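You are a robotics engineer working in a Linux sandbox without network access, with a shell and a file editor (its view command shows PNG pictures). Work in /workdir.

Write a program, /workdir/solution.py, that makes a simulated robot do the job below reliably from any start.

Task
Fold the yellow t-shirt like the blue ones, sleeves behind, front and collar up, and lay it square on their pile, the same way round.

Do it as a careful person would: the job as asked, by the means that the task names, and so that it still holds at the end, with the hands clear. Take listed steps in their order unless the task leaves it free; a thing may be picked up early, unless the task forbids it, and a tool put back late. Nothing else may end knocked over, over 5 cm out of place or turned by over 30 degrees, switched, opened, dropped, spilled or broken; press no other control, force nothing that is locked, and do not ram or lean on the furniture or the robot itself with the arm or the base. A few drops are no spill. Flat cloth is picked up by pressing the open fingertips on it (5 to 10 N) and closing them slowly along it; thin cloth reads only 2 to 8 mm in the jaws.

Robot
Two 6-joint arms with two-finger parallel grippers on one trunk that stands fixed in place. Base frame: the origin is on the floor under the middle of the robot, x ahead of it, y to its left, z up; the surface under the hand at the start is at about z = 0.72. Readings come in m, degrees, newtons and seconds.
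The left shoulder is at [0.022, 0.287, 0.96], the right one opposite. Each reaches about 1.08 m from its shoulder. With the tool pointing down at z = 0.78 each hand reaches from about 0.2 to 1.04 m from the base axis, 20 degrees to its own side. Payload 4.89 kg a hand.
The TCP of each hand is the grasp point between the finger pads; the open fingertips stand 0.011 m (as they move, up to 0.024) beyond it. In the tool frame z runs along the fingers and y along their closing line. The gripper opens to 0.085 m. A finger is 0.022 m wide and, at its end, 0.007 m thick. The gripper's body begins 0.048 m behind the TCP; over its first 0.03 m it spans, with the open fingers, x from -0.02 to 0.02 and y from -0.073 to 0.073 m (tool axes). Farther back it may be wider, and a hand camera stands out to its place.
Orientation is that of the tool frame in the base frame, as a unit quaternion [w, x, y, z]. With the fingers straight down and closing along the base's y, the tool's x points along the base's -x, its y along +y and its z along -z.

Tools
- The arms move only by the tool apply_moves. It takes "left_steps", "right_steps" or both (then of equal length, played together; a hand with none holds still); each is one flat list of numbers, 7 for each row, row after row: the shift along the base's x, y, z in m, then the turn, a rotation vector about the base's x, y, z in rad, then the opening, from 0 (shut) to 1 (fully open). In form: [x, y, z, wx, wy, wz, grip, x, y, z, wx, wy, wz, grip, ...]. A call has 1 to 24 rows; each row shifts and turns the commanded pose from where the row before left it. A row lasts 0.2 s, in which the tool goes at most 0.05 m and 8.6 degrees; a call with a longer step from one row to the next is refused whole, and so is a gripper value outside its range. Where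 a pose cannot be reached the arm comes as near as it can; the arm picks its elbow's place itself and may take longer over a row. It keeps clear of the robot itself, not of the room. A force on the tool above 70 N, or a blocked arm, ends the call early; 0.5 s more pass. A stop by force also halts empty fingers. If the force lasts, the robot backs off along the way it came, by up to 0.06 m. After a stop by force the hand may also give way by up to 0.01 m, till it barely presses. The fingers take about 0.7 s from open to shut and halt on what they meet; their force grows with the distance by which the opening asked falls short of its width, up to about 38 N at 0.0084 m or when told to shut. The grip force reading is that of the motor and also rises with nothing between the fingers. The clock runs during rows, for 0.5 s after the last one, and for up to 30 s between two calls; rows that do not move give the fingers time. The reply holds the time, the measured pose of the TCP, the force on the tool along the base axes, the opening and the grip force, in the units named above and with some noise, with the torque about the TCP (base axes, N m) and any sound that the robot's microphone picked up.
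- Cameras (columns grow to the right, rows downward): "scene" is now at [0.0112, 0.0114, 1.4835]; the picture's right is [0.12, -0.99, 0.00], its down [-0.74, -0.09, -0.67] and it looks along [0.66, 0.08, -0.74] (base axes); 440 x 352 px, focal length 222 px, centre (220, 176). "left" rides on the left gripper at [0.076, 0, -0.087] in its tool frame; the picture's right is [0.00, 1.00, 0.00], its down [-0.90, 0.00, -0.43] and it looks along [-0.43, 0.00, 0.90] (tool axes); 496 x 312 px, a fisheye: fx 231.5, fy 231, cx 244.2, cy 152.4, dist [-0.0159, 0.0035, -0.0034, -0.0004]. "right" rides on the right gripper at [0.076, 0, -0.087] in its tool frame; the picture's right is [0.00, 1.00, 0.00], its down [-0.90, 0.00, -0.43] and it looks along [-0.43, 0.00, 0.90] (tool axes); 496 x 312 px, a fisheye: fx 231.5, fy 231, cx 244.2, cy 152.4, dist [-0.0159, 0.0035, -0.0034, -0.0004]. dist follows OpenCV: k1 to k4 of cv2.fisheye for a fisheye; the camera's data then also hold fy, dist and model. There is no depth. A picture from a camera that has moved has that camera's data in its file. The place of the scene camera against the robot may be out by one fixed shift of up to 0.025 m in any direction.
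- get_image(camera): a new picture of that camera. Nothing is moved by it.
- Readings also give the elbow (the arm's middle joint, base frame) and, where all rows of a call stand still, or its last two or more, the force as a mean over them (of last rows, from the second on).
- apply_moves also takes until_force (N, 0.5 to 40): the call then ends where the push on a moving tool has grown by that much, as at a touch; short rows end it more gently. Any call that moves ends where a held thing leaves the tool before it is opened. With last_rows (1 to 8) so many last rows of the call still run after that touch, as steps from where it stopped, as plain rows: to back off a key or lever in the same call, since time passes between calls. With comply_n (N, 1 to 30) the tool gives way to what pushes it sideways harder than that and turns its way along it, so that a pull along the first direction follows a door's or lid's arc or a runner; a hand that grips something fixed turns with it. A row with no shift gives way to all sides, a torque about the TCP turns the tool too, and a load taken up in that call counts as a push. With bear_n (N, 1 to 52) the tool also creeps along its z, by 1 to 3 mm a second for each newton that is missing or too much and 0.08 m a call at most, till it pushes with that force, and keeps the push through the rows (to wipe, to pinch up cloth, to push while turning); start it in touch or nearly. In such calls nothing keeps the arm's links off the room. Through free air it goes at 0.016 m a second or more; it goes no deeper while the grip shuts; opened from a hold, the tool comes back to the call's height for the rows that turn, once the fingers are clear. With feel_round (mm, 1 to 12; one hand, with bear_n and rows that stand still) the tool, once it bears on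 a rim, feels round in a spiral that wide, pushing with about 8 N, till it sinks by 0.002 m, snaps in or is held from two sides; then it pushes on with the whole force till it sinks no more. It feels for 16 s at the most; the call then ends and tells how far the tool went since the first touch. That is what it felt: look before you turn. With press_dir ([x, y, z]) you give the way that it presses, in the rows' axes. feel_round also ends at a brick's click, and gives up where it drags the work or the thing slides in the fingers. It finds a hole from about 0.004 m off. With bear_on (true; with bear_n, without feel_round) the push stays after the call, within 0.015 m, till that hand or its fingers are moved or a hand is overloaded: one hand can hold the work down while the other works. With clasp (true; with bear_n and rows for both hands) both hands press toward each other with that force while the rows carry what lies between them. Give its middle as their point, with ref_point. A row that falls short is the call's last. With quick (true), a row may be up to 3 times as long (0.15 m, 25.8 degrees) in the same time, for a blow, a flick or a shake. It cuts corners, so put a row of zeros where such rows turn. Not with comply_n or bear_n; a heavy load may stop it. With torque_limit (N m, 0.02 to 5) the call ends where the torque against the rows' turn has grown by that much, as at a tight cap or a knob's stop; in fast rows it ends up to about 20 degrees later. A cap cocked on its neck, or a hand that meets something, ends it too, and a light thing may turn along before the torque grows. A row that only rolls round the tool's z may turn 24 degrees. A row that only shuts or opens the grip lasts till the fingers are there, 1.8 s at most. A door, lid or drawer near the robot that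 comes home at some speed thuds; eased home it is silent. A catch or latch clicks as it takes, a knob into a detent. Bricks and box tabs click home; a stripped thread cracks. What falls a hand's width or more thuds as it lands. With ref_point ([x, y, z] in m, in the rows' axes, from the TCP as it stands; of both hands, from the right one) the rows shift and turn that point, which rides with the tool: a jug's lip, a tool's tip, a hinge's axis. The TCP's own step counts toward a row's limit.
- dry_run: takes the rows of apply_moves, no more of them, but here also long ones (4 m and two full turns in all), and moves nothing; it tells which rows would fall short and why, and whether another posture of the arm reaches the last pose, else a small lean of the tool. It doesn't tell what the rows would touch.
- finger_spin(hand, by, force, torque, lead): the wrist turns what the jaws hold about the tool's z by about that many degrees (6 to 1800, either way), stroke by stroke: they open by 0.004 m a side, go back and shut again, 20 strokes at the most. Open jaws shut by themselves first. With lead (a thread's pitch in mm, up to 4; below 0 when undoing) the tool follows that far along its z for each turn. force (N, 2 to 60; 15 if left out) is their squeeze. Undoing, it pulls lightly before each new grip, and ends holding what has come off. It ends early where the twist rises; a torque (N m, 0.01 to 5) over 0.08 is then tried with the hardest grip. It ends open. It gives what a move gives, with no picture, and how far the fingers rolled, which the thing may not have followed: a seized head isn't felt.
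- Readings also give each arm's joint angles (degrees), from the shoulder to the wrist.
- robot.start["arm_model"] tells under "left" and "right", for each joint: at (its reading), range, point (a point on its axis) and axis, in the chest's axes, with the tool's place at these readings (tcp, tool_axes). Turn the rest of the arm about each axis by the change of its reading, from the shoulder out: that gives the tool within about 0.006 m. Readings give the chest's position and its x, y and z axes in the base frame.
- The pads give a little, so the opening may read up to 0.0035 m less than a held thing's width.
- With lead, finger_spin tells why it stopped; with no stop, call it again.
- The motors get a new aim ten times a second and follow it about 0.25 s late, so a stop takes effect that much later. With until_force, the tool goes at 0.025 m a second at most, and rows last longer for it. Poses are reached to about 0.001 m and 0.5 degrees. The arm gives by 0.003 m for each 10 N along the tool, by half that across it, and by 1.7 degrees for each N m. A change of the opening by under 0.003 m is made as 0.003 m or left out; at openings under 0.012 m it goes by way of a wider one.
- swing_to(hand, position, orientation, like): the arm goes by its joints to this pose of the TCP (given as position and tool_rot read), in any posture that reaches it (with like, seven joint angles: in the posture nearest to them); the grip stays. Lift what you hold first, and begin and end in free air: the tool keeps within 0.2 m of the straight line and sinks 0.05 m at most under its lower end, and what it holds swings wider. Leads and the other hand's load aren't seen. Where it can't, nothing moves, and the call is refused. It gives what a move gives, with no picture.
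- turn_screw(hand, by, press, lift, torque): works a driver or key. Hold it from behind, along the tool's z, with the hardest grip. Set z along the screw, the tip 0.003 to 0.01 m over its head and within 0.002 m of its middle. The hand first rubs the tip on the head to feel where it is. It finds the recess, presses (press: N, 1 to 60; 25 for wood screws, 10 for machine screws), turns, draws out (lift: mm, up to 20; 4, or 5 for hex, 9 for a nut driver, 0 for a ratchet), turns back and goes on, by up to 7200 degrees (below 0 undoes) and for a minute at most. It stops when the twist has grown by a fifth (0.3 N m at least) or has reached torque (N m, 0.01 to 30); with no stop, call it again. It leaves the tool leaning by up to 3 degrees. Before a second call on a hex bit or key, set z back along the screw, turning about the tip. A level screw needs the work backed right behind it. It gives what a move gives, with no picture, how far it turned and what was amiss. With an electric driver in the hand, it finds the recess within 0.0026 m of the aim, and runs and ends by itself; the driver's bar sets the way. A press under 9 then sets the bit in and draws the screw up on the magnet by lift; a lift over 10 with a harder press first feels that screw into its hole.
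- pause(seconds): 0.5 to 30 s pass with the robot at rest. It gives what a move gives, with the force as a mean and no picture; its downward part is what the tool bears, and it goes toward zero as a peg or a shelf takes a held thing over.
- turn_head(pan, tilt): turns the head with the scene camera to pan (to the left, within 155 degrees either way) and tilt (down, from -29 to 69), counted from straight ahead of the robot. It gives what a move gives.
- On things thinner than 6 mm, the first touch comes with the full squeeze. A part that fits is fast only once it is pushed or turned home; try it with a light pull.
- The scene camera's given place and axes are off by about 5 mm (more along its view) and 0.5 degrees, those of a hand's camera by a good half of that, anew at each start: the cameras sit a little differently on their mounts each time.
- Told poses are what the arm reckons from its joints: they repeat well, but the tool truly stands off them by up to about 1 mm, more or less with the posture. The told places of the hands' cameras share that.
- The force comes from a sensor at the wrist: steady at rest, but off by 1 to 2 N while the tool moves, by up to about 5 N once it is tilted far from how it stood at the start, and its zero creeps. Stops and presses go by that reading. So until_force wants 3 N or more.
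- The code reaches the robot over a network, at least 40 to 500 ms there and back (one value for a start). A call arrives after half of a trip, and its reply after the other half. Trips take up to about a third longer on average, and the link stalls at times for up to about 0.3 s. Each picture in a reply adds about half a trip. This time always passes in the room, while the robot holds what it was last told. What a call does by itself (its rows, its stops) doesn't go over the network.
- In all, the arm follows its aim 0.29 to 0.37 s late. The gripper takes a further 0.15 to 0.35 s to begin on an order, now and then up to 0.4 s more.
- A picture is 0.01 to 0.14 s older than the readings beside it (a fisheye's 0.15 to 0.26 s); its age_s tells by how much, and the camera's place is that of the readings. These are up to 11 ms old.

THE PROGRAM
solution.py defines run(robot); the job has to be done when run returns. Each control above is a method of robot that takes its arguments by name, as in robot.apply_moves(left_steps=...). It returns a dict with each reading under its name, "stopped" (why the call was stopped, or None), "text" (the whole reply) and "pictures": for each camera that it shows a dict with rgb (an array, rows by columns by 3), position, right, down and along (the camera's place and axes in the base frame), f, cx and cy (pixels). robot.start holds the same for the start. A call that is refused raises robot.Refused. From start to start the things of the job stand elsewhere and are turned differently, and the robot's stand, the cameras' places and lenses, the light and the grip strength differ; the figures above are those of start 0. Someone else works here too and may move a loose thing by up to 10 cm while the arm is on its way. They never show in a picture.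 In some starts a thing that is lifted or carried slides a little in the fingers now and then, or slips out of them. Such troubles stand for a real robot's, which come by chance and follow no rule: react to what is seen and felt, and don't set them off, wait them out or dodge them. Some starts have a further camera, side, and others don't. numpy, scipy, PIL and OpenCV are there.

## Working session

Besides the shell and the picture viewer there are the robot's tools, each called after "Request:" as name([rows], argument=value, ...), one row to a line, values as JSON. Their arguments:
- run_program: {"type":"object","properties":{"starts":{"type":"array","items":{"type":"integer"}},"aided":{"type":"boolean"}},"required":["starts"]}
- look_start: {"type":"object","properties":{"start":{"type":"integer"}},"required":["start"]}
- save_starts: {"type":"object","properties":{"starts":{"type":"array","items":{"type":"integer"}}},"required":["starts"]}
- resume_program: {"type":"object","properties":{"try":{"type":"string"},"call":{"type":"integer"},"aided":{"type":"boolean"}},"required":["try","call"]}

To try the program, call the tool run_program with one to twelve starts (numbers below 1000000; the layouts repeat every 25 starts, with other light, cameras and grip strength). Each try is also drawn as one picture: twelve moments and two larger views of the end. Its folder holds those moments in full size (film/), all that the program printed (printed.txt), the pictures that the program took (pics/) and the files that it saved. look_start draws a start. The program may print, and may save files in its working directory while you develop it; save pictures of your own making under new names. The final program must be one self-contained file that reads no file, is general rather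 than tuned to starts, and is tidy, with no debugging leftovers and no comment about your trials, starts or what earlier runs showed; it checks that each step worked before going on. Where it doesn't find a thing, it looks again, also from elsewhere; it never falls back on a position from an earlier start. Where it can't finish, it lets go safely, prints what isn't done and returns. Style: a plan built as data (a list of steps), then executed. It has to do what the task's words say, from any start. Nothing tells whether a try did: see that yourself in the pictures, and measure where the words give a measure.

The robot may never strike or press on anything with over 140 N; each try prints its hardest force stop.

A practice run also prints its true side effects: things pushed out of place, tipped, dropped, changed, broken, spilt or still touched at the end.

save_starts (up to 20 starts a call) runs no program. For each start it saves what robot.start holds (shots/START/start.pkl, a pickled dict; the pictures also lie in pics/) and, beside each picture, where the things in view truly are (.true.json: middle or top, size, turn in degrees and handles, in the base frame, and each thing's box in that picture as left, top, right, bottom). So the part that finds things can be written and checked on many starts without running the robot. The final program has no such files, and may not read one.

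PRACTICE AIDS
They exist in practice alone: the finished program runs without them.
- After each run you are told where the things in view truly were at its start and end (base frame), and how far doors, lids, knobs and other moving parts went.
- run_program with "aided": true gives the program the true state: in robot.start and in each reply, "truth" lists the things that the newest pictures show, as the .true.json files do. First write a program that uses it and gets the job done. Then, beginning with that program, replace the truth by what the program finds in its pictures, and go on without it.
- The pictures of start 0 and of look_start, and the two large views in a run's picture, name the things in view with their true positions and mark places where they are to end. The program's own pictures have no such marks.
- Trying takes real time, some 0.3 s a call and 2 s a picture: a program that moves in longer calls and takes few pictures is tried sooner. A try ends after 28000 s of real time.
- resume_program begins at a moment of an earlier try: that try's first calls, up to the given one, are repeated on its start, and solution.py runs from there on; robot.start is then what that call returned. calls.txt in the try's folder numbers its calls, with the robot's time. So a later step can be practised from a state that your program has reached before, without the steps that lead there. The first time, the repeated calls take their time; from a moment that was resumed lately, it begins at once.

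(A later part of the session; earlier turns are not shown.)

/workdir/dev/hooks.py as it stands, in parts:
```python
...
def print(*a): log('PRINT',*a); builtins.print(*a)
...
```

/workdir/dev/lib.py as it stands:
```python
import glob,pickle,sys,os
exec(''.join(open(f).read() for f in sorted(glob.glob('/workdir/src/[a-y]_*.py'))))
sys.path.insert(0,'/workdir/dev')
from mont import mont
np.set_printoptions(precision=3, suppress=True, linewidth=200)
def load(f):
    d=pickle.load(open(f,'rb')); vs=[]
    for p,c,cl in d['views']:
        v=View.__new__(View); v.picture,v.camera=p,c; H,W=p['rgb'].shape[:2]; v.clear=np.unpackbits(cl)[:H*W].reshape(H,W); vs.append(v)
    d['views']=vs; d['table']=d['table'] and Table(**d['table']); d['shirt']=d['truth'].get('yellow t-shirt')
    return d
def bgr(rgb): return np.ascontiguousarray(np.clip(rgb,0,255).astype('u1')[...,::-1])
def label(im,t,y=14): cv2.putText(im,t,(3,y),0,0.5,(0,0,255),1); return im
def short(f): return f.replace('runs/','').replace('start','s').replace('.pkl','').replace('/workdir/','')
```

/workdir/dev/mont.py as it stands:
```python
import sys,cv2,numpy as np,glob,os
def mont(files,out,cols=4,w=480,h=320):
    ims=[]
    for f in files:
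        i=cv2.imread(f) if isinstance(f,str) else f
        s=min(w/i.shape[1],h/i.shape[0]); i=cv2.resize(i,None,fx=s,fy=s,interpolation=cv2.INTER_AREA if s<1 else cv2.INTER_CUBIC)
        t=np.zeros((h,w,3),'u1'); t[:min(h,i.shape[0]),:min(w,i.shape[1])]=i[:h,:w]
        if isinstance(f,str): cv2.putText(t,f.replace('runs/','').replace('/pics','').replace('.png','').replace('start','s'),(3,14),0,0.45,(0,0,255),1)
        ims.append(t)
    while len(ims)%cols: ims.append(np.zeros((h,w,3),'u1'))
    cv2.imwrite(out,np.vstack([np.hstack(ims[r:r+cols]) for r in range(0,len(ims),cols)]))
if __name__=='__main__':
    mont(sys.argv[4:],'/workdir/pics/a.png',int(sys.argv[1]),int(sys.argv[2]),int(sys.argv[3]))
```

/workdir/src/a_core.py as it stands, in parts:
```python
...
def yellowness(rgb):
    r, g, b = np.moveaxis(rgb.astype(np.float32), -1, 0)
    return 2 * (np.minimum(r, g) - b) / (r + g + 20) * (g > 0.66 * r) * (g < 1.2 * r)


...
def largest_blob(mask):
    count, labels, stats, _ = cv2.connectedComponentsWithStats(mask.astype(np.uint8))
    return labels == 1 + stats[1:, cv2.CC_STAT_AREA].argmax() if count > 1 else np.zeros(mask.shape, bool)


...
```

View /workdir/pics/b.png

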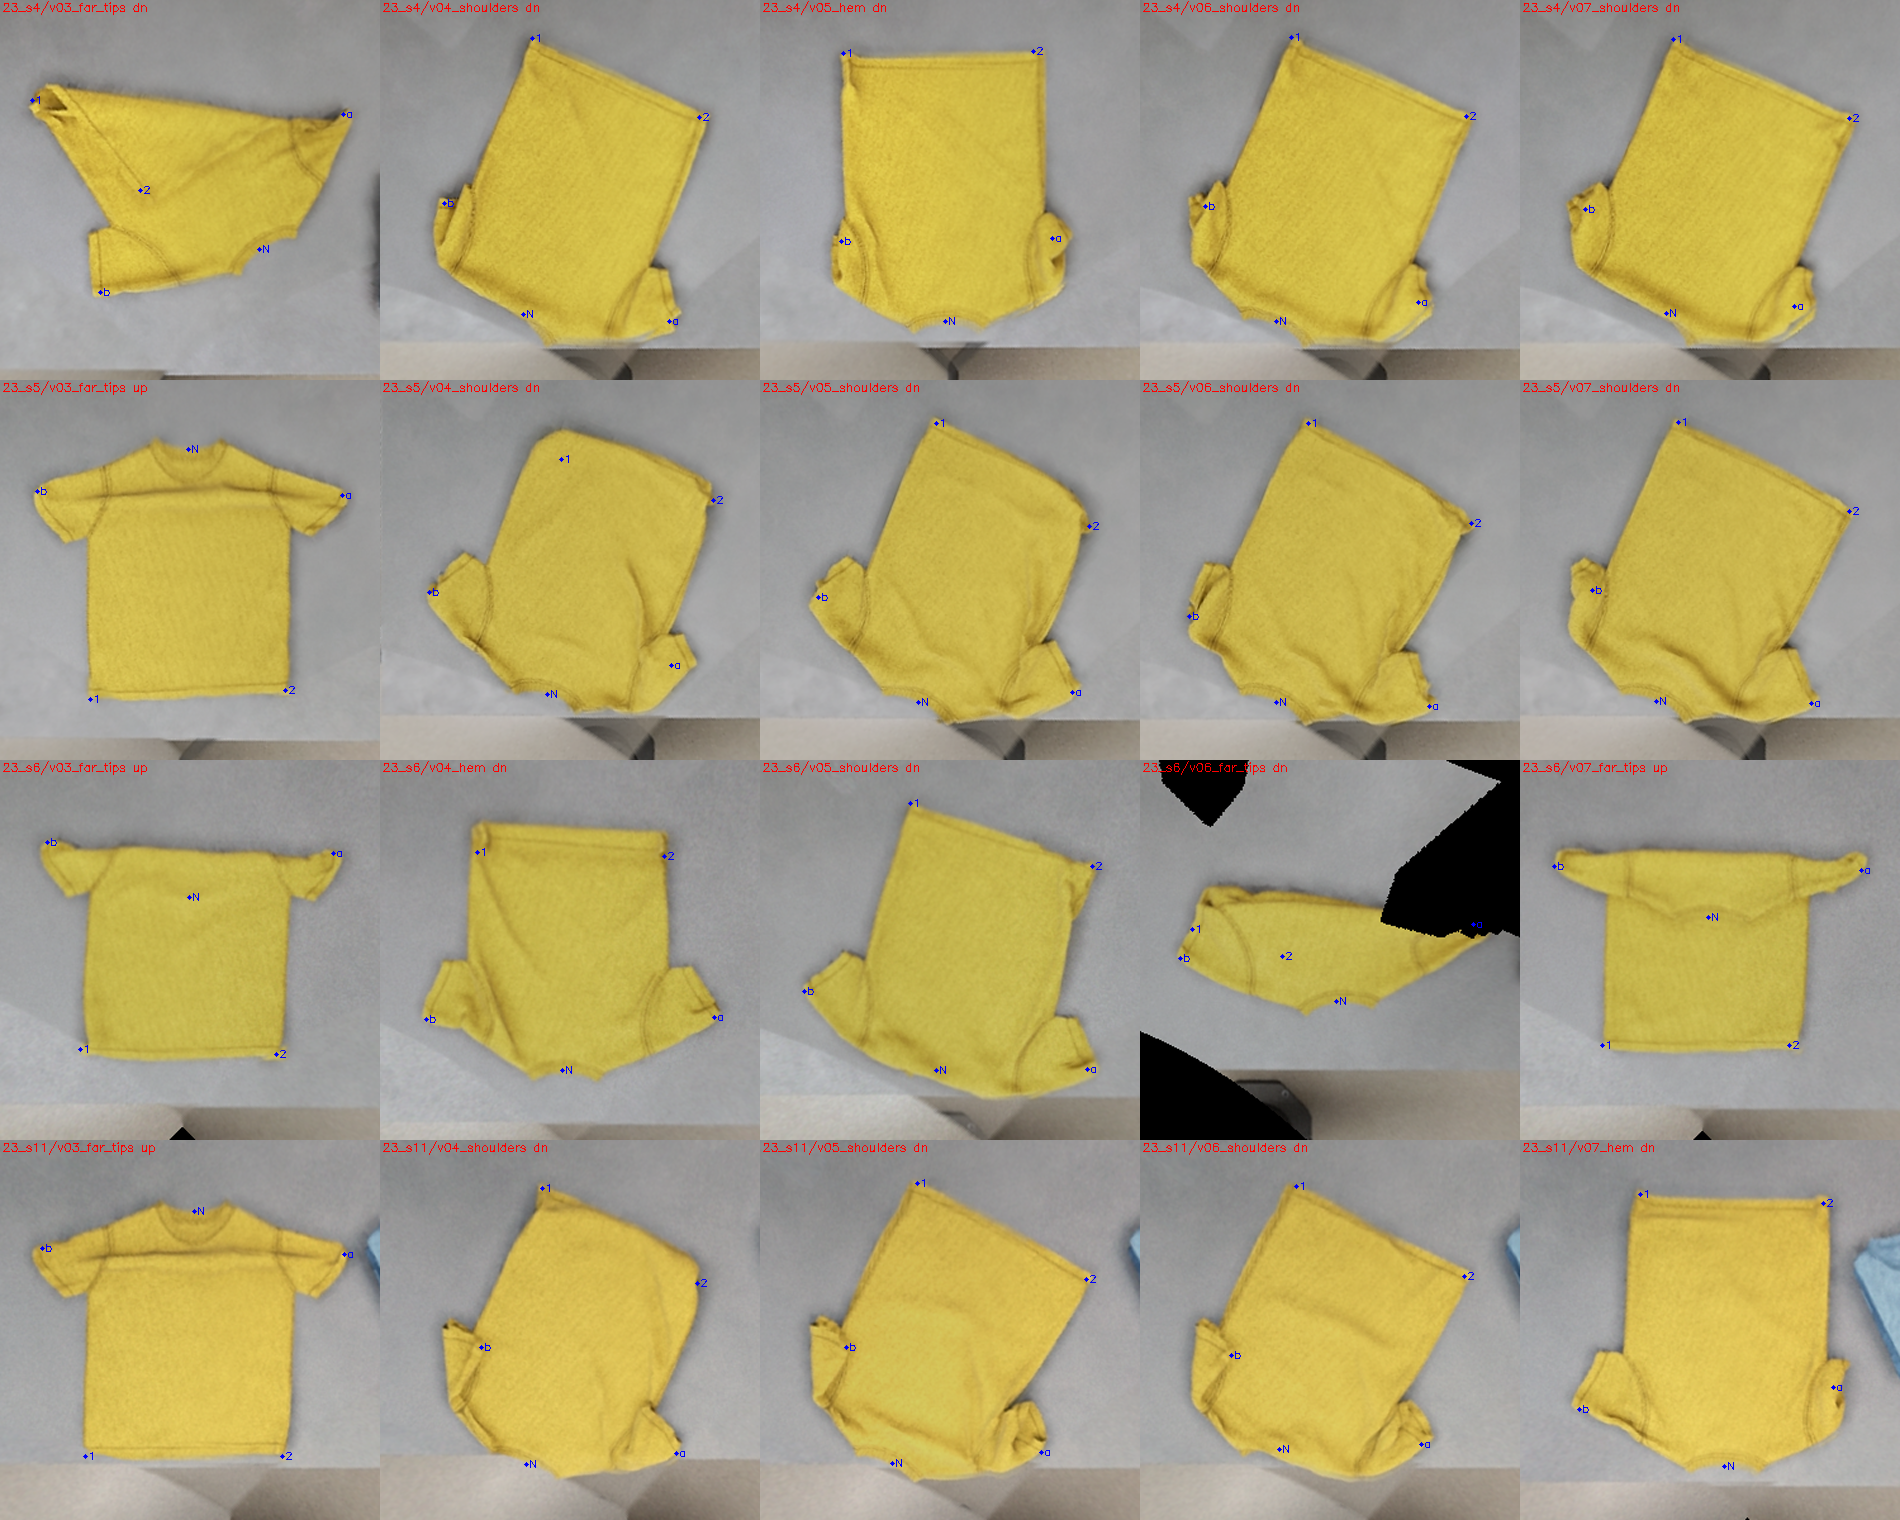

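View /workdir/pics/a.png

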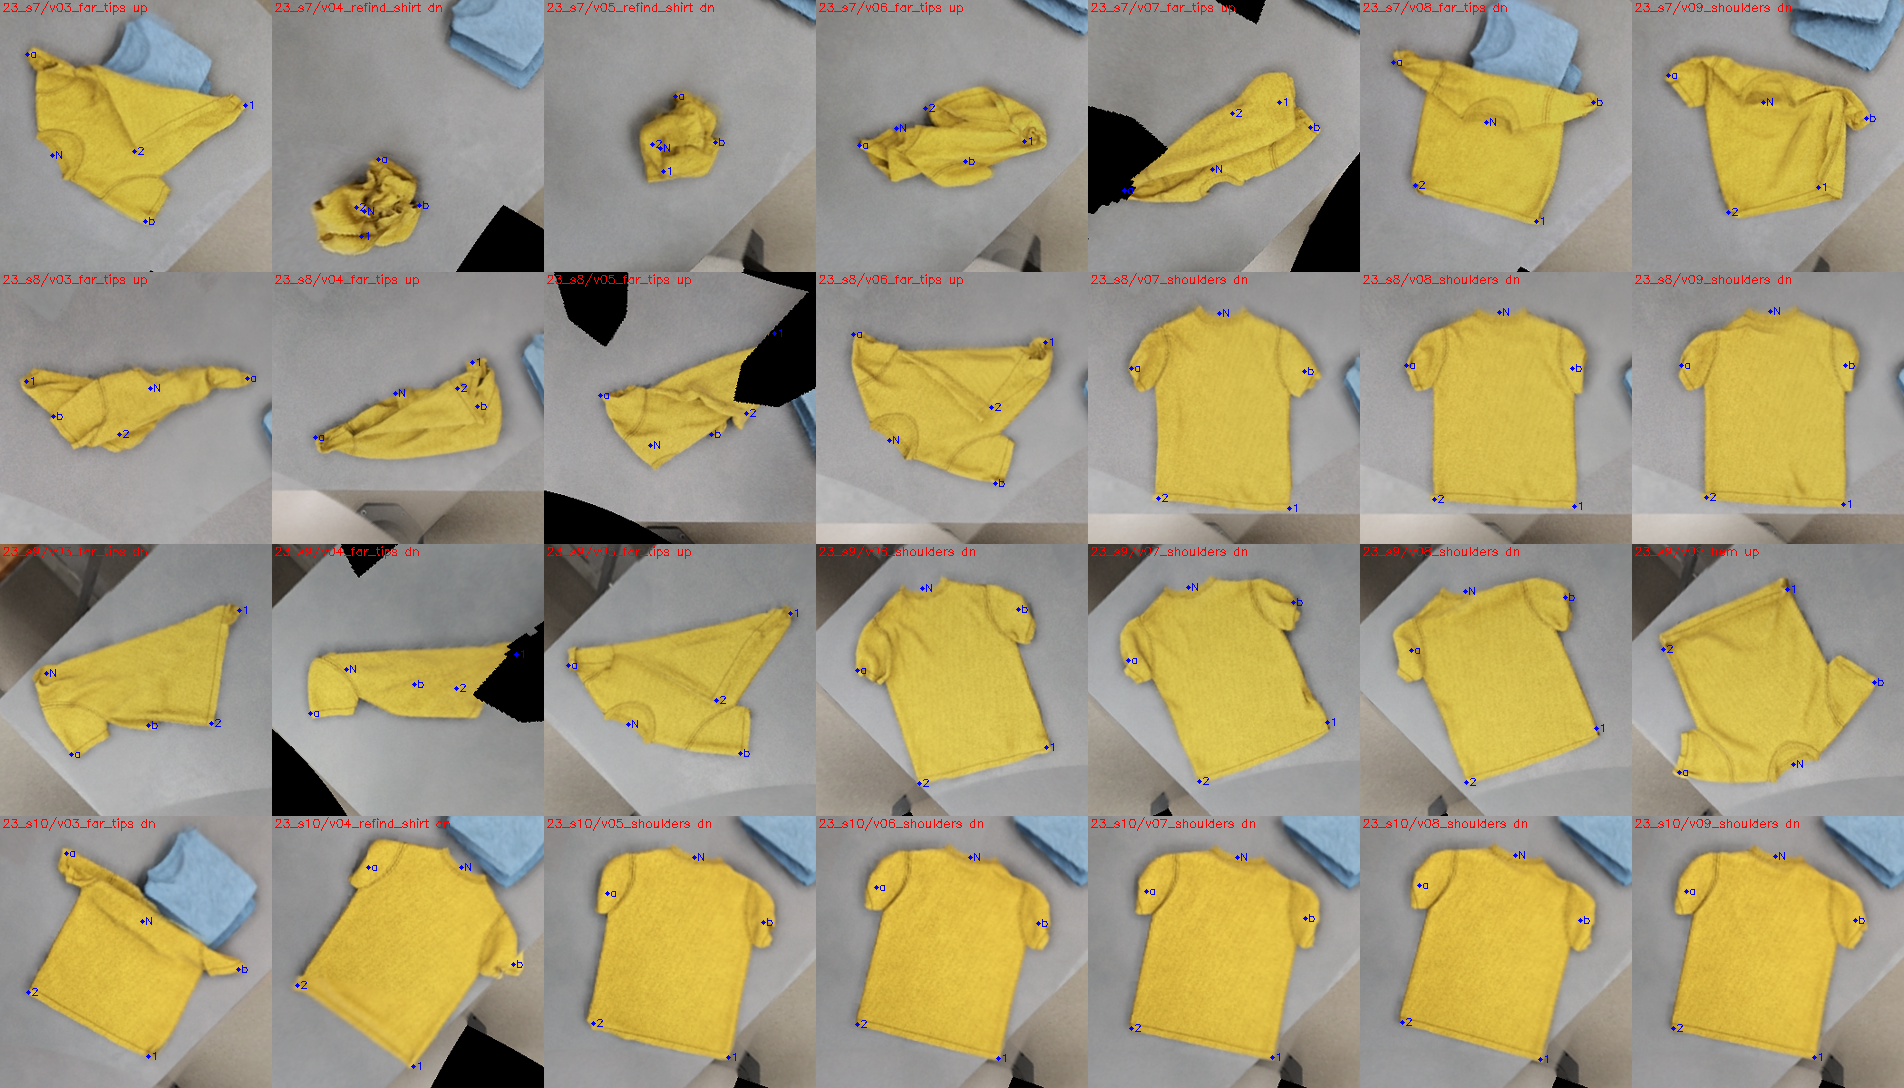

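```bash
cd /workdir && cat > dev/raw.py <<'EOF'
exec(open('/workdir/dev/lib.py').read())
cols,z=int(sys.argv[1]),float(sys.argv[2]); ims=[]
for f in sys.argv[3:]:
    d=load(f)
    for v in d['views'][:int(os.environ.get('N',2))]:
        rgb=v.picture['rgb']; m=largest_blob(yellowness(rgb)>0.4); r,c=np.nonzero(m)
        if not len(r): continue
        h,w=int(os.environ.get('H',200)),int(os.environ.get('W',220)); r0=np.clip((r.min()+r.max()-h)//2,0,rgb.shape[0]-h); c0=np.clip((c.min()+c.max()-w)//2,0,rgb.shape[1]-w)
        im=rgb[r0:r0+h,c0:c0+w].astype('f4'); med=np.median(rgb[m],0).mean(); im=(im-med*.35)*1.6
        ims.append(label(cv2.resize(bgr(im),None,fx=z,fy=z,interpolation=cv2.INTER_CUBIC),short(f)))
mont(ims,'/workdir/pics/a.png',cols,int(w*z),int(h*z))
EOF
rm -f pics/a.png; python3 dev/raw.py 4 2.15 runs/023_start8/v08* runs/023_start10/v05* runs/023_start2/v05* runs/023_start0/v07* runs/023_start1/v06* runs/023_start4/v05*; grep -h SAVE runs/023_start{8,10,2}/log.txt | cut -c1-220
```

```text
SAVE 1 lay_by_far_tips call 15 {'top_z': 0.771, 'own_corners': [[0.728, 0.092, 0.758], [0.625, -0.024, 0.722], [0.711, -0.076, 0.735], [0.702, 0.178, 0.765]], 'lies_open': 0.31, 'neck': [0.745, 0.113, 0.73]}
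SAVE 2 lay_by_far_tips call 22 {'top_z': 0.758, 'own_corners': [[0.709, 0.24, 0.722], [0.772, 0.051, 0.724], [0.929, -0.157, 0.746], [0.676, 0.213, 0.748]], 'lies_open': 0.43, 'neck': [0.861, 0.048, 0.722]}
SAVE 3 lay_by_far_tips call 31 {'top_z': 0.767, 'own_corners': [[0.917, 0.336, 0.722], [0.799, 0.131, 0.725], [0.924, -0.153, 0.737], [0.839, 0.275, 0.738]], 'lies_open': 0.37, 'neck': [0.901, 0.062, 0.722]}
SAVE 4 lay_by_far_tips call 39 {'top_z': 0.765, 'own_corners': [[0.814, -0.074, 0.731], [0.757, -0.042, 0.749], [0.647, 0.271, 0.749], [0.716, -0.087, 0.727]], 'lies_open': 0.36, 'neck': [0.746, 0.095, 0.722]}
SAVE 5 lay_by_far_tips call 46 {'top_z': 0.764, 'own_corners': [[0.949, -0.15, 0.73], [0.773, -0.089, 0.733], [0.812, 0.234, 0.726], [0.727, -0.011, 0.731]], 'lies_open': 0.42, 'neck': [0.702, 0.122, 0.722]}
SAVE 6 lay_by_far_tips call 55 {'top_z': 0.765, 'own_corners': [[0.929, -0.101, 0.728], [0.784, 0.017, 0.73], [0.946, 0.321, 0.725], [0.618, 0.009, 0.734]], 'lies_open': 0.64, 'neck': [0.712, 0.242, 0.722]}
SAVE 7 lay_by_shoulders call 64 {'top_z': 0.754, 'own_corners': [[0.541, -0.066, 0.722], [0.563, 0.225, 0.722], [0.85, 0.283, 0.721], [0.844, -0.098, 0.721]], 'lies_open': 0.89, 'neck': [0.972, 0.09, 0.722]}
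SAVE 8 lay_by_shoulders call 73 {'top_z': 0.751, 'own_corners': [[0.546, -0.077, 0.73], [0.562, 0.231, 0.734], [0.857, 0.293, 0.723], [0.849, -0.073, 0.721]], 'lies_open': 0.91, 'neck': [0.973, 0.087, 0.722]}
SAVE 9 lay_by_shoulders call 82 {'top_z': 0.751, 'own_corners': [[0.549, -0.066, 0.731], [0.566, 0.236, 0.735], [0.856, 0.29, 0.721], [0.857, -0.072, 0.721]], 'lies_open': 0.89, 'neck': [0.976, 0.093, 0.722]}
SAVE 10 lay_by_shoulders call 91 {'top_z': 0.749, 'own_corners': [[0.56, -0.076, 0.73], [0.571, 0.23, 0.734], [0.865, 0.275, 0.721], [0.863, -0.098, 0.721]], 'lies_open': 0.9, 'neck': [0.98, 0.099, 0.722]}
SAVE 11 lay_by_shoulders call 100 {'top_z': 0.75, 'own_corners': [[0.544, -0.049, 0.732], [0.578, 0.249, 0.735], [0.873, 0.281, 0.721], [0.851, -0.103, 0.721]], 'lies_open': 0.88, 'neck': [0.949, 0.09, 0.722]}
SAVE 1 lay_by_far_tips call 15 {'top_z': 0.763, 'own_corners': [[0.608, 0.337, 0.731], [0.537, 0.516, 0.723], [0.608, 0.551, 0.73], [0.607, 0.23, 0.722]], 'lies_open': 0.35, 'neck': [0.665, 0.385, 0.722]}
SAVE 2 lay_by_far_tips call 22 {'top_z': 0.765, 'own_corners': [[0.601, 0.323, 0.721], [0.613, 0.487, 0.721], [0.623, 0.69, 0.736], [0.632, 0.246, 0.721]], 'lies_open': 0.41, 'neck': [0.682, 0.483, 0.722]}
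SAVE 3 lay_by_far_tips call 31 {'top_z': 0.767, 'own_corners': [[0.551, 0.207, 0.73], [0.692, 0.47, 0.726], [0.997, 0.387, 0.722], [0.741, 0.007, 0.721]], 'lies_open': 0.68, 'neck': [0.848, 0.22, 0.722]}
SAVE 4 refind_shirt call 44 {'top_z': 0.751, 'own_corners': [[0.376, 0.288, 0.722], [0.555, 0.544, 0.731], [0.815, 0.388, 0.721], [0.6, 0.069, 0.721]], 'lies_open': 0.94, 'neck': [0.815, 0.183, 0.722]}
SAVE 5 lay_by_shoulders call 53 {'top_z': 0.751, 'own_corners': [[0.392, 0.256, 0.716], [0.467, 0.553, 0.722], [0.755, 0.523, 0.721], [0.69, 0.178, 0.721]], 'lies_open': 0.93, 'neck': [0.835, 0.331, 0.722]}
SAVE 6 lay_by_shoulders call 62 {'top_z': 0.749, 'own_corners': [[0.39, 0.264, 0.722], [0.466, 0.575, 0.73], [0.767, 0.534, 0.721], [0.688, 0.176, 0.721]], 'lies_open': 0.94, 'neck': [0.835, 0.327, 0.722]}
SAVE 7 lay_by_shoulders call 71 {'top_z': 0.747, 'own_corners': [[0.398, 0.253, 0.723], [0.463, 0.563, 0.731], [0.764, 0.531, 0.721], [0.705, 0.179, 0.721]], 'lies_open': 0.94, 'neck': [0.84, 0.33, 0.722]}
SAVE 8 lay_by_shoulders call 80 {'top_z': 0.748, 'own_corners': [[0.388, 0.271, 0.728], [0.471, 0.576, 0.732], [0.773, 0.537, 0.721], [0.696, 0.182, 0.721]], 'lies_open': 0.95, 'neck': [0.838, 0.326, 0.722]}
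SAVE 9 lay_by_shoulders call 89 {'top_z': 0.746, 'own_corners': [[0.399, 0.251, 0.722], [0.463, 0.562, 0.731], [0.764, 0.533, 0.721], [0.701, 0.161, 0.721]], 'lies_open': 0.95, 'neck': [0.842, 0.337, 0.722]}
SAVE 10 lay_by_shoulders call 98 {'top_z': 0.745, 'own_corners': [[0.396, 0.26, 0.722], [0.472, 0.565, 0.734], [0.771, 0.526, 0.721], [0.7, 0.181, 0.721]], 'lies_open': 0.94, 'neck': [0.842, 0.326, 0.722]}
SAVE 1 lay_by_far_tips call 15 {'top_z': 0.759, 'own_corners': [[0.643, -0.183, 0.732], [0.604, -0.027, 0.727], [0.585, 0.043, 0.729], [0.735, -0.267, 0.721]], 'lies_open': 0.42, 'neck': [0.732, -0.082, 0.722]}
SAVE 2 lay_by_far_tips call 22 {'top_z': 0.775, 'own_corners': [[0.575, 0.042, 0.721], [0.498, 0.099, 0.721], [0.55, 0.418, 0.741], [0.602, 0.006, 0.721]], 'lies_open': 0.4, 'neck': [0.599, 0.207, 0.722]}
SAVE 3 lay_by_far_tips call 31 {'top_z': 0.752, 'own_corners': [[0.711, -0.163, 0.722], [0.558, 0.101, 0.729], [0.783, 0.331, 0.732], [0.801, -0.123, 0.721]], 'lies_open': 0.56, 'neck': [0.709, 0.107, 0.722]}
SAVE 4 lay_by_hem call 42 {'top_z': 0.763, 'own_corners': [[0.884, -0.134, 0.735], [0.902, 0.15, 0.759], [0.598, 0.156, 0.743], [0.632, -0.139, 0.721]], 'lies_open': 0.82, 'neck': [0.534, 0.034, 0.722]}
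SAVE 5 lay_by_shoulders call 51 {'top_z': 0.75, 'own_corners': [[0.485, -0.149, 0.721], [0.495, 0.162, 0.721], [0.778, 0.167, 0.721], [0.776, -0.188, 0.722]], 'lies_open': 0.9, 'neck': [0.886, 0.019, 0.722]}
SAVE 6 lay_by_shoulders call 60 {'top_z': 0.749, 'own_corners': [[0.478, -0.146, 0.722], [0.493, 0.164, 0.722], [0.794, 0.203, 0.721], [0.794, -0.202, 0.727]], 'lies_open': 0.88, 'neck': [0.865, 0.025, 0.722]}
SAVE 7 lay_by_hem call 71 {'top_z': 0.749, 'own_corners': [[0.867, -0.132, 0.737], [0.887, 0.167, 0.739], [0.589, 0.192, 0.736], [0.626, -0.225, 0.724]], 'lies_open': 0.85, 'neck': [0.537, 0.01, 0.722]}
SAVE 8 lay_by_shoulders call 80 {'top_z': 0.747, 'own_corners': [[0.5, -0.167, 0.721], [0.48, 0.135, 0.722], [0.789, 0.17, 0.721], [0.796, -0.215, 0.732]], 'lies_open': 0.93, 'neck': [0.891, 0.019, 0.722]}
SAVE 9 lay_by_shoulders call 89 {'top_z': 0.745, 'own_corners': [[0.471, -0.167, 0.722], [0.505, 0.131, 0.722], [0.793, 0.168, 0.721], [0.795, -0.245, 0.731]], 'lies_open': 0.94, 'neck': [0.891, -0.013, 0.722]}
SAVE 10 lay_by_shoulders call 98 {'top_z': 0.749, 'own_corners': [[0.478, -0.168, 0.722], [0.488, 0.151, 0.725], [0.801, 0.155, 0.721], [0.806, -0.247, 0.729]], 'lies_open': 0.93, 'neck': [0.892, -0.01, 0.722]}
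SAVE 11 refind_shirt call 101 {'top_z': 0.749, 'own_corners': [[0.478, -0.168, 0.722], [0.488, 0.151, 0.725], [0.801, 0.155, 0.721], [0.806, -0.247, 0.729]], 'lies_open': 0.93, 'neck': [0.892, -0.01, 0.722]}
SAVE 12 lay_by_shoulders call 110 {'top_z': 0.75, 'own_corners': [[0.48, -0.166, 0.723], [0.491, 0.154, 0.724], [0.803, 0.15, 0.724], [0.794, -0.231, 0.727]], 'lies_open': 0.92, 'neck': [0.892, -0.005, 0.722]}
```

View /workdir/pics/a.png

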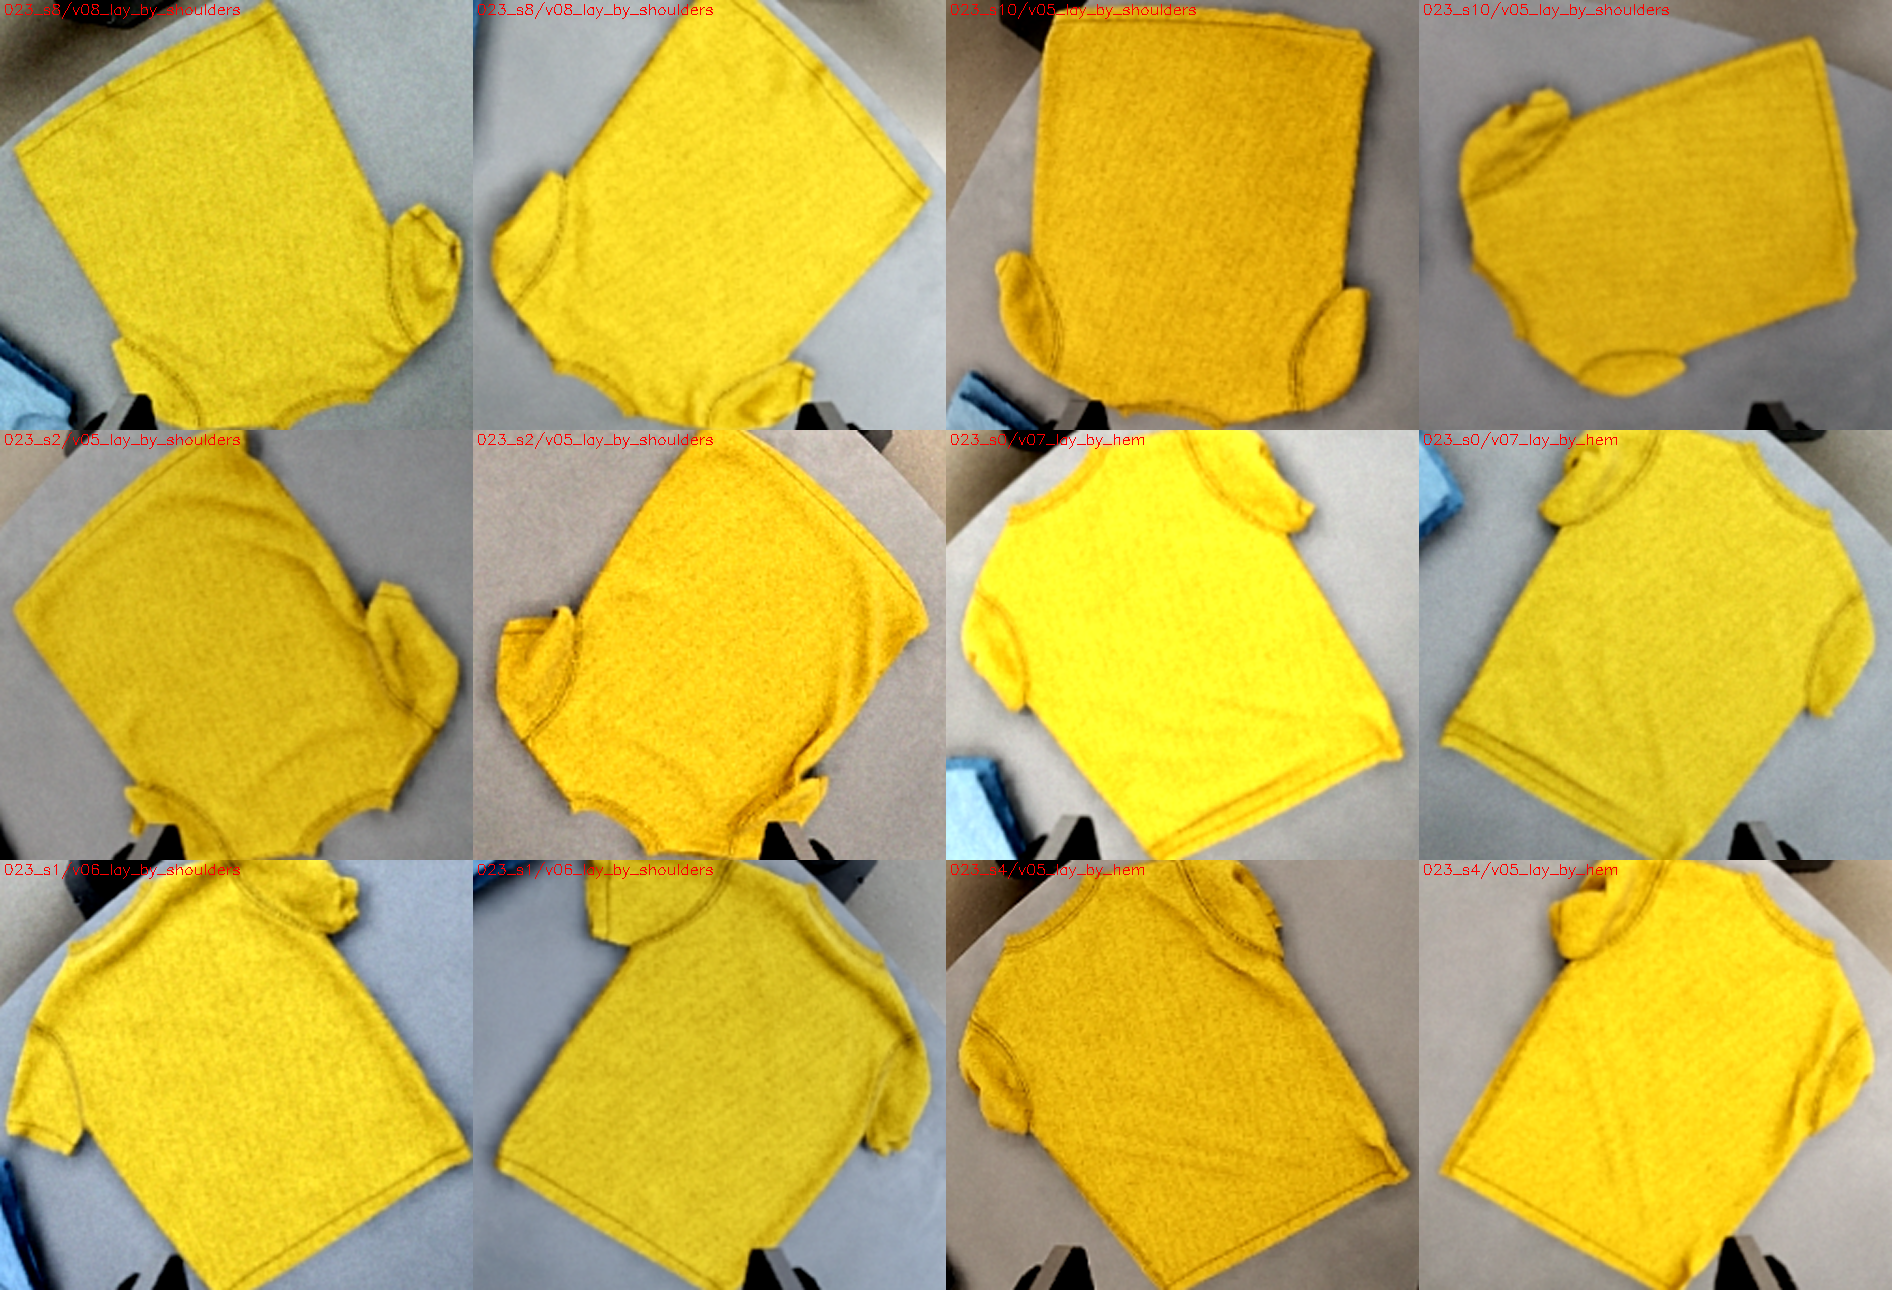

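```bash
cd /workdir && for n in 7 10; do grep -B5 SETBACK runs/023_start$n/log.txt | cut -c1-420; echo; done; grep -h PILE runs/023_start*/log.txt | cut -c1-130; grep -h -c "" runs/023_start*/log.txt | tr '\n' ' '; grep -h 'find_table' runs/023_start*/log.txt; python3 -c "
import pickle;d=pickle.load(open('runs/023_start0/pile7.pkl','rb'));print(d['truth']['pile0.75'])"
```

```text
  32 73.6 trail/pinch/squeeze/travel/travel l[0.534 0.493 1.084] F[ 0.7 -0.2  1.1] o85.3 r[ 0.864 -0.061  0.764] F[-0.3 -0.9 -0.4] o47.3 
  33 75.4 lay_by_far_tips/trail/pinch/squeeze r[ 0.865 -0.06   0.744] F[-0.3 -0.1  0.6] o47.3 stopped in row 2 (right hand): the force on the tool changed by as much as was asked; the 
  34 77.8 lay_by_far_tips/trail/pinch/squeeze r[ 0.863 -0.037  0.747] F[-1.3 -0.8  6.2] o3.1 
> [34 78s] hoist Lay(end=[ 0.738 -0.013] way=[ 0.5   -0.866] run=0.526 hang=0.470 offsets={right:0.000} splay=0.000 cost=0.369) 
  35 82.9 lay_by_far_tips/trail/hoist r[0.5   0.397 1.245] F[ 0.6 -1.2 -1.7] o3.1  right hand out of reach, approached as far as the arm can: row 22 (row 22: the arm would meet the other arm; short by 0.012 m and 1.0 degrees)
SETBACK ('the right hand did not get where it was sent',) ['wrapped:1681', 'trail:1429', 'wrapped:1681', 'hoist:1113', 'move:334']
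--
  40 91.0 lay_by_far_tips/trail/pinch/squeeze l[0.451 0.525 0.743] F[ 1.8 -0.8  0.4] o46.9 stopped in row 3 (left hand): the force on the tool changed by as much as was asked; the c
  41 92.7 lay_by_far_tips/trail/pinch/squeeze l[0.461 0.504 0.744] F[-2.4  2.8  7.5] o0.0 
  42 95.3 trail/pinch/squeeze/travel/travel l[0.453 0.52  0.78 ] F[ 1.4 -0.5  0.2] o61.9 r[ 0.54  -0.42   1.085] F[-0.6 -0.3 -0.7] o85.3 
  43 97.8 lay_by_far_tips/trail/pinch/squeeze l[0.453 0.521 0.741] F[ 2.  -0.7  2. ] o61.9 stopped in row 3 (left hand): the force on the tool changed by as much as was asked; the c
  44 99.5 lay_by_far_tips/trail/pinch/squeeze l[0.466 0.494 0.744] F[-1.3  2.6  5.3] o0.0 
SETBACK ('the fingers caught no cloth',) ['lay_by_far_tips:1438', 'wrapped:1681', 'trail:1428', 'wrapped:1681', 'pinch:985']
--
  101 241.0 trail/pinch/squeeze/travel/travel l[0.535 0.492 1.084] F[ 1.  -0.5  0.8] o85.3 r[ 0.86  -0.058  0.763] F[-0.8 -0.9 -0.3] o47.6 
  102 242.8 lay_by_far_tips/trail/pinch/squeeze r[ 0.861 -0.059  0.746] F[-1.1 -0.4  2.4] o47.6 stopped in row 2 (right hand): the force on the tool changed by as much as was asked; the 
  103 245.2 lay_by_far_tips/trail/pinch/squeeze r[ 0.857 -0.037  0.749] F[-1.3 -0.9  8.5] o3.1 
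> [103 245s] hoist Lay(end=[ 0.738 -0.013] way=[ 0.5   -0.866] run=0.526 hang=0.470 offsets={right:0.000} splay=0.000 cost=0.371) 
  104 250.3 lay_by_far_tips/trail/hoist r[0.502 0.397 1.244] F[-0.1 -1.3 -2.1] o2.7  right hand out of reach, approached as far as the arm can: row 22 (row 22: the arm would meet the other arm; short by 0.014 m and 1.0 degrees)
SETBACK ('the right hand did not get where it was sent',) ['wrapped:1681', 'trail:1429', 'wrapped:1681', 'hoist:1113', 'move:334']

  37 93.1 spread_out/lay_by_hem/lay_out/pull_taut l[0.935 0.265 1.19 ] F[-1.5 -0.7 -0.8] o3.1 r[0.765 0.018 1.191] F[ 1.   1.7 -1.3] o3.1 stopped in row 8 (left hand): the force on the tool changed by as much as was asked; the c
< pull_taut Lay(end=[0.487 0.413] way=[-0.809  0.588] run=0.459 hang=0.410 offsets={left:-0.144 right:0.144} splay=0. cost=2.122)
  38 95.0 spread_out/lay_by_hem/lay_out/shake l[0.938 0.266 1.189] F[-0.1 -1.5 -2.7] o3.1 r[0.768 0.018 1.189] F[ 2.6  1.9 -1.6] o3.1 
  39 99.7 spread_out/lay_by_hem/lay_out/lay_down l[0.564 0.533 0.758] F[-0.1 -0.8 -0.7] o2.9 r[0.393 0.301 0.759] F[-0.3  0.3 -0.9] o3.1 
  40 101.3 lay_out/see/look/travel/travel l[0.564 0.535 0.756] F[-0.7  1.1 -0.3] o30.0 r[0.394 0.301 0.755] F[-2.1  0.7 -0.9] o30.5 stopped in row 4 (left hand): the arm was blocked (arm near the other arm); the commanded  left hand out of reach, approached as far as the arm can: row 3 (row 3: the arm would meet the other arm; short by 0.013 m and 0.0 degrees) right hand out of reach, approached as far as the arm can
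SETBACK ('the left hand did not get where it was sent',) ['see:950', 'look:942', 'travel:917', 'travel:387', 'move:334']

PILE B([ 0.773 -0.355],-21.8,0.180x0.215,h0.033) [('pile0.75', [0.777, -0.357, 0.751], 90), ('pile0.73', [0.775, -0.349, 0.73], 90
PILE B([ 0.63  -0.363],-25.1,0.180x0.213,h0.036) [('pile0.75', [0.639, -0.362, 0.751], 90), ('pile0.73', [0.637, -0.353, 0.73], 90
PILE B([0.869 0.104],39.9,0.185x0.215,h0.042) [('pile0.75', [0.878, 0.107, 0.751], 90), ('pile0.73', [0.877, 0.105, 0.73], 90)]
PILE B([ 0.87  -0.231],22.9,0.179x0.214,h0.036) [('pile0.75', [0.875, -0.227, 0.751], 90), ('pile0.73', [0.872, -0.225, 0.73], 90)
PILE B([ 0.585 -0.463],-15.7,0.178x0.212,h0.033) [('pile0.75', [0.597, -0.465, 0.751], 90), ('pile0.73', [0.595, -0.463, 0.73], 90
PILE B([ 0.868 -0.353],29.9,0.184x0.217,h0.030) [('pile0.75', [0.873, -0.352, 0.751], 90), ('pile0.73', [0.868, -0.353, 0.73], 90)
PILE B([ 0.681 -0.482],0.8,0.180x0.214,h0.030) [('pile0.75', [0.691, -0.478, 0.751], 90), ('pile0.73', [0.689, -0.475, 0.73], 90)]
PILE B([ 0.779 -0.519],25.6,0.180x0.213,h0.036) [('pile0.75', [0.783, -0.517, 0.751], 90), ('pile0.73', [0.78, -0.518, 0.73], 90)]
PILE B([ 0.743 -0.487],-17.7,0.180x0.216,h0.033) [('pile0.75', [0.752, -0.49, 0.751], 90), ('pile0.73', [0.75, -0.485, 0.73], 90)]
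PILE B([0.893 0.131],59.2,0.186x0.215,h0.036) [('pile0.75', [0.9, 0.139, 0.751], 90), ('pile0.73', [0.892, 0.144, 0.73], 90)]
PILE B([ 0.78  -0.299],24.6,0.182x0.215,h0.039) [('pile0.75', [0.79, -0.296, 0.751], 90), ('pile0.73', [0.786, -0.296, 0.73], 90)]
PILE B([ 0.145 -0.866],-59.3,0.180x0.213,h0.036) [('pile0.75', [0.148, -0.877, 0.751], 90), ('pile0.73', [0.147, -0.875, 0.73], 90
223 223 201 223 223 210 222 221 220 223 199 187 < find_table Table(inward=[ 1.    -0.001] near=0.481 far=1.256 right=-0.753 left=0.652)
< find_table Table(inward=[ 1.    -0.004] near=0.430 far=1.205 right=-0.704 left=0.711)
< find_table Table(inward=[0.709 0.705] near=0.477 far=1.247 right=-0.853 left=0.562)
< find_table Table(inward=[1. 0.] near=0.583 far=1.338 right=-0.648 left=0.752)
< find_table Table(inward=[ 1.    -0.003] near=0.379 far=1.144 right=-0.850 left=0.545)
< find_table Table(inward=[ 1.    -0.001] near=0.582 far=1.322 right=-0.739 left=0.661)
< find_table Table(inward=[1.    0.004] near=0.477 far=1.222 right=-0.902 left=0.493)
< find_table Table(inward=[1.    0.002] near=0.483 far=1.233 right=-0.900 left=0.505)
< find_table Table(inward=[ 1.    -0.002] near=0.528 far=1.278 right=-0.902 left=0.503)
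< find_table Table(inward=[0.709 0.705] near=0.427 far=1.192 right=-0.850 left=0.565)
< find_table Table(inward=[ 1.    -0.002] near=0.529 far=1.279 right=-0.695 left=0.700)
< find_table Table(inward=[ 0.706 -0.709] near=0.482 far=1.227 right=-0.801 left=0.599)
{'name': 'folded blue t-shirt', 'centre': [0.777, -0.357, 0.751], 'size': [0.189, 0.229, 0.021], 'yaw': -111.0, 'tilt': 0, 'foot_top_z': [0.741, 0.762]}
```

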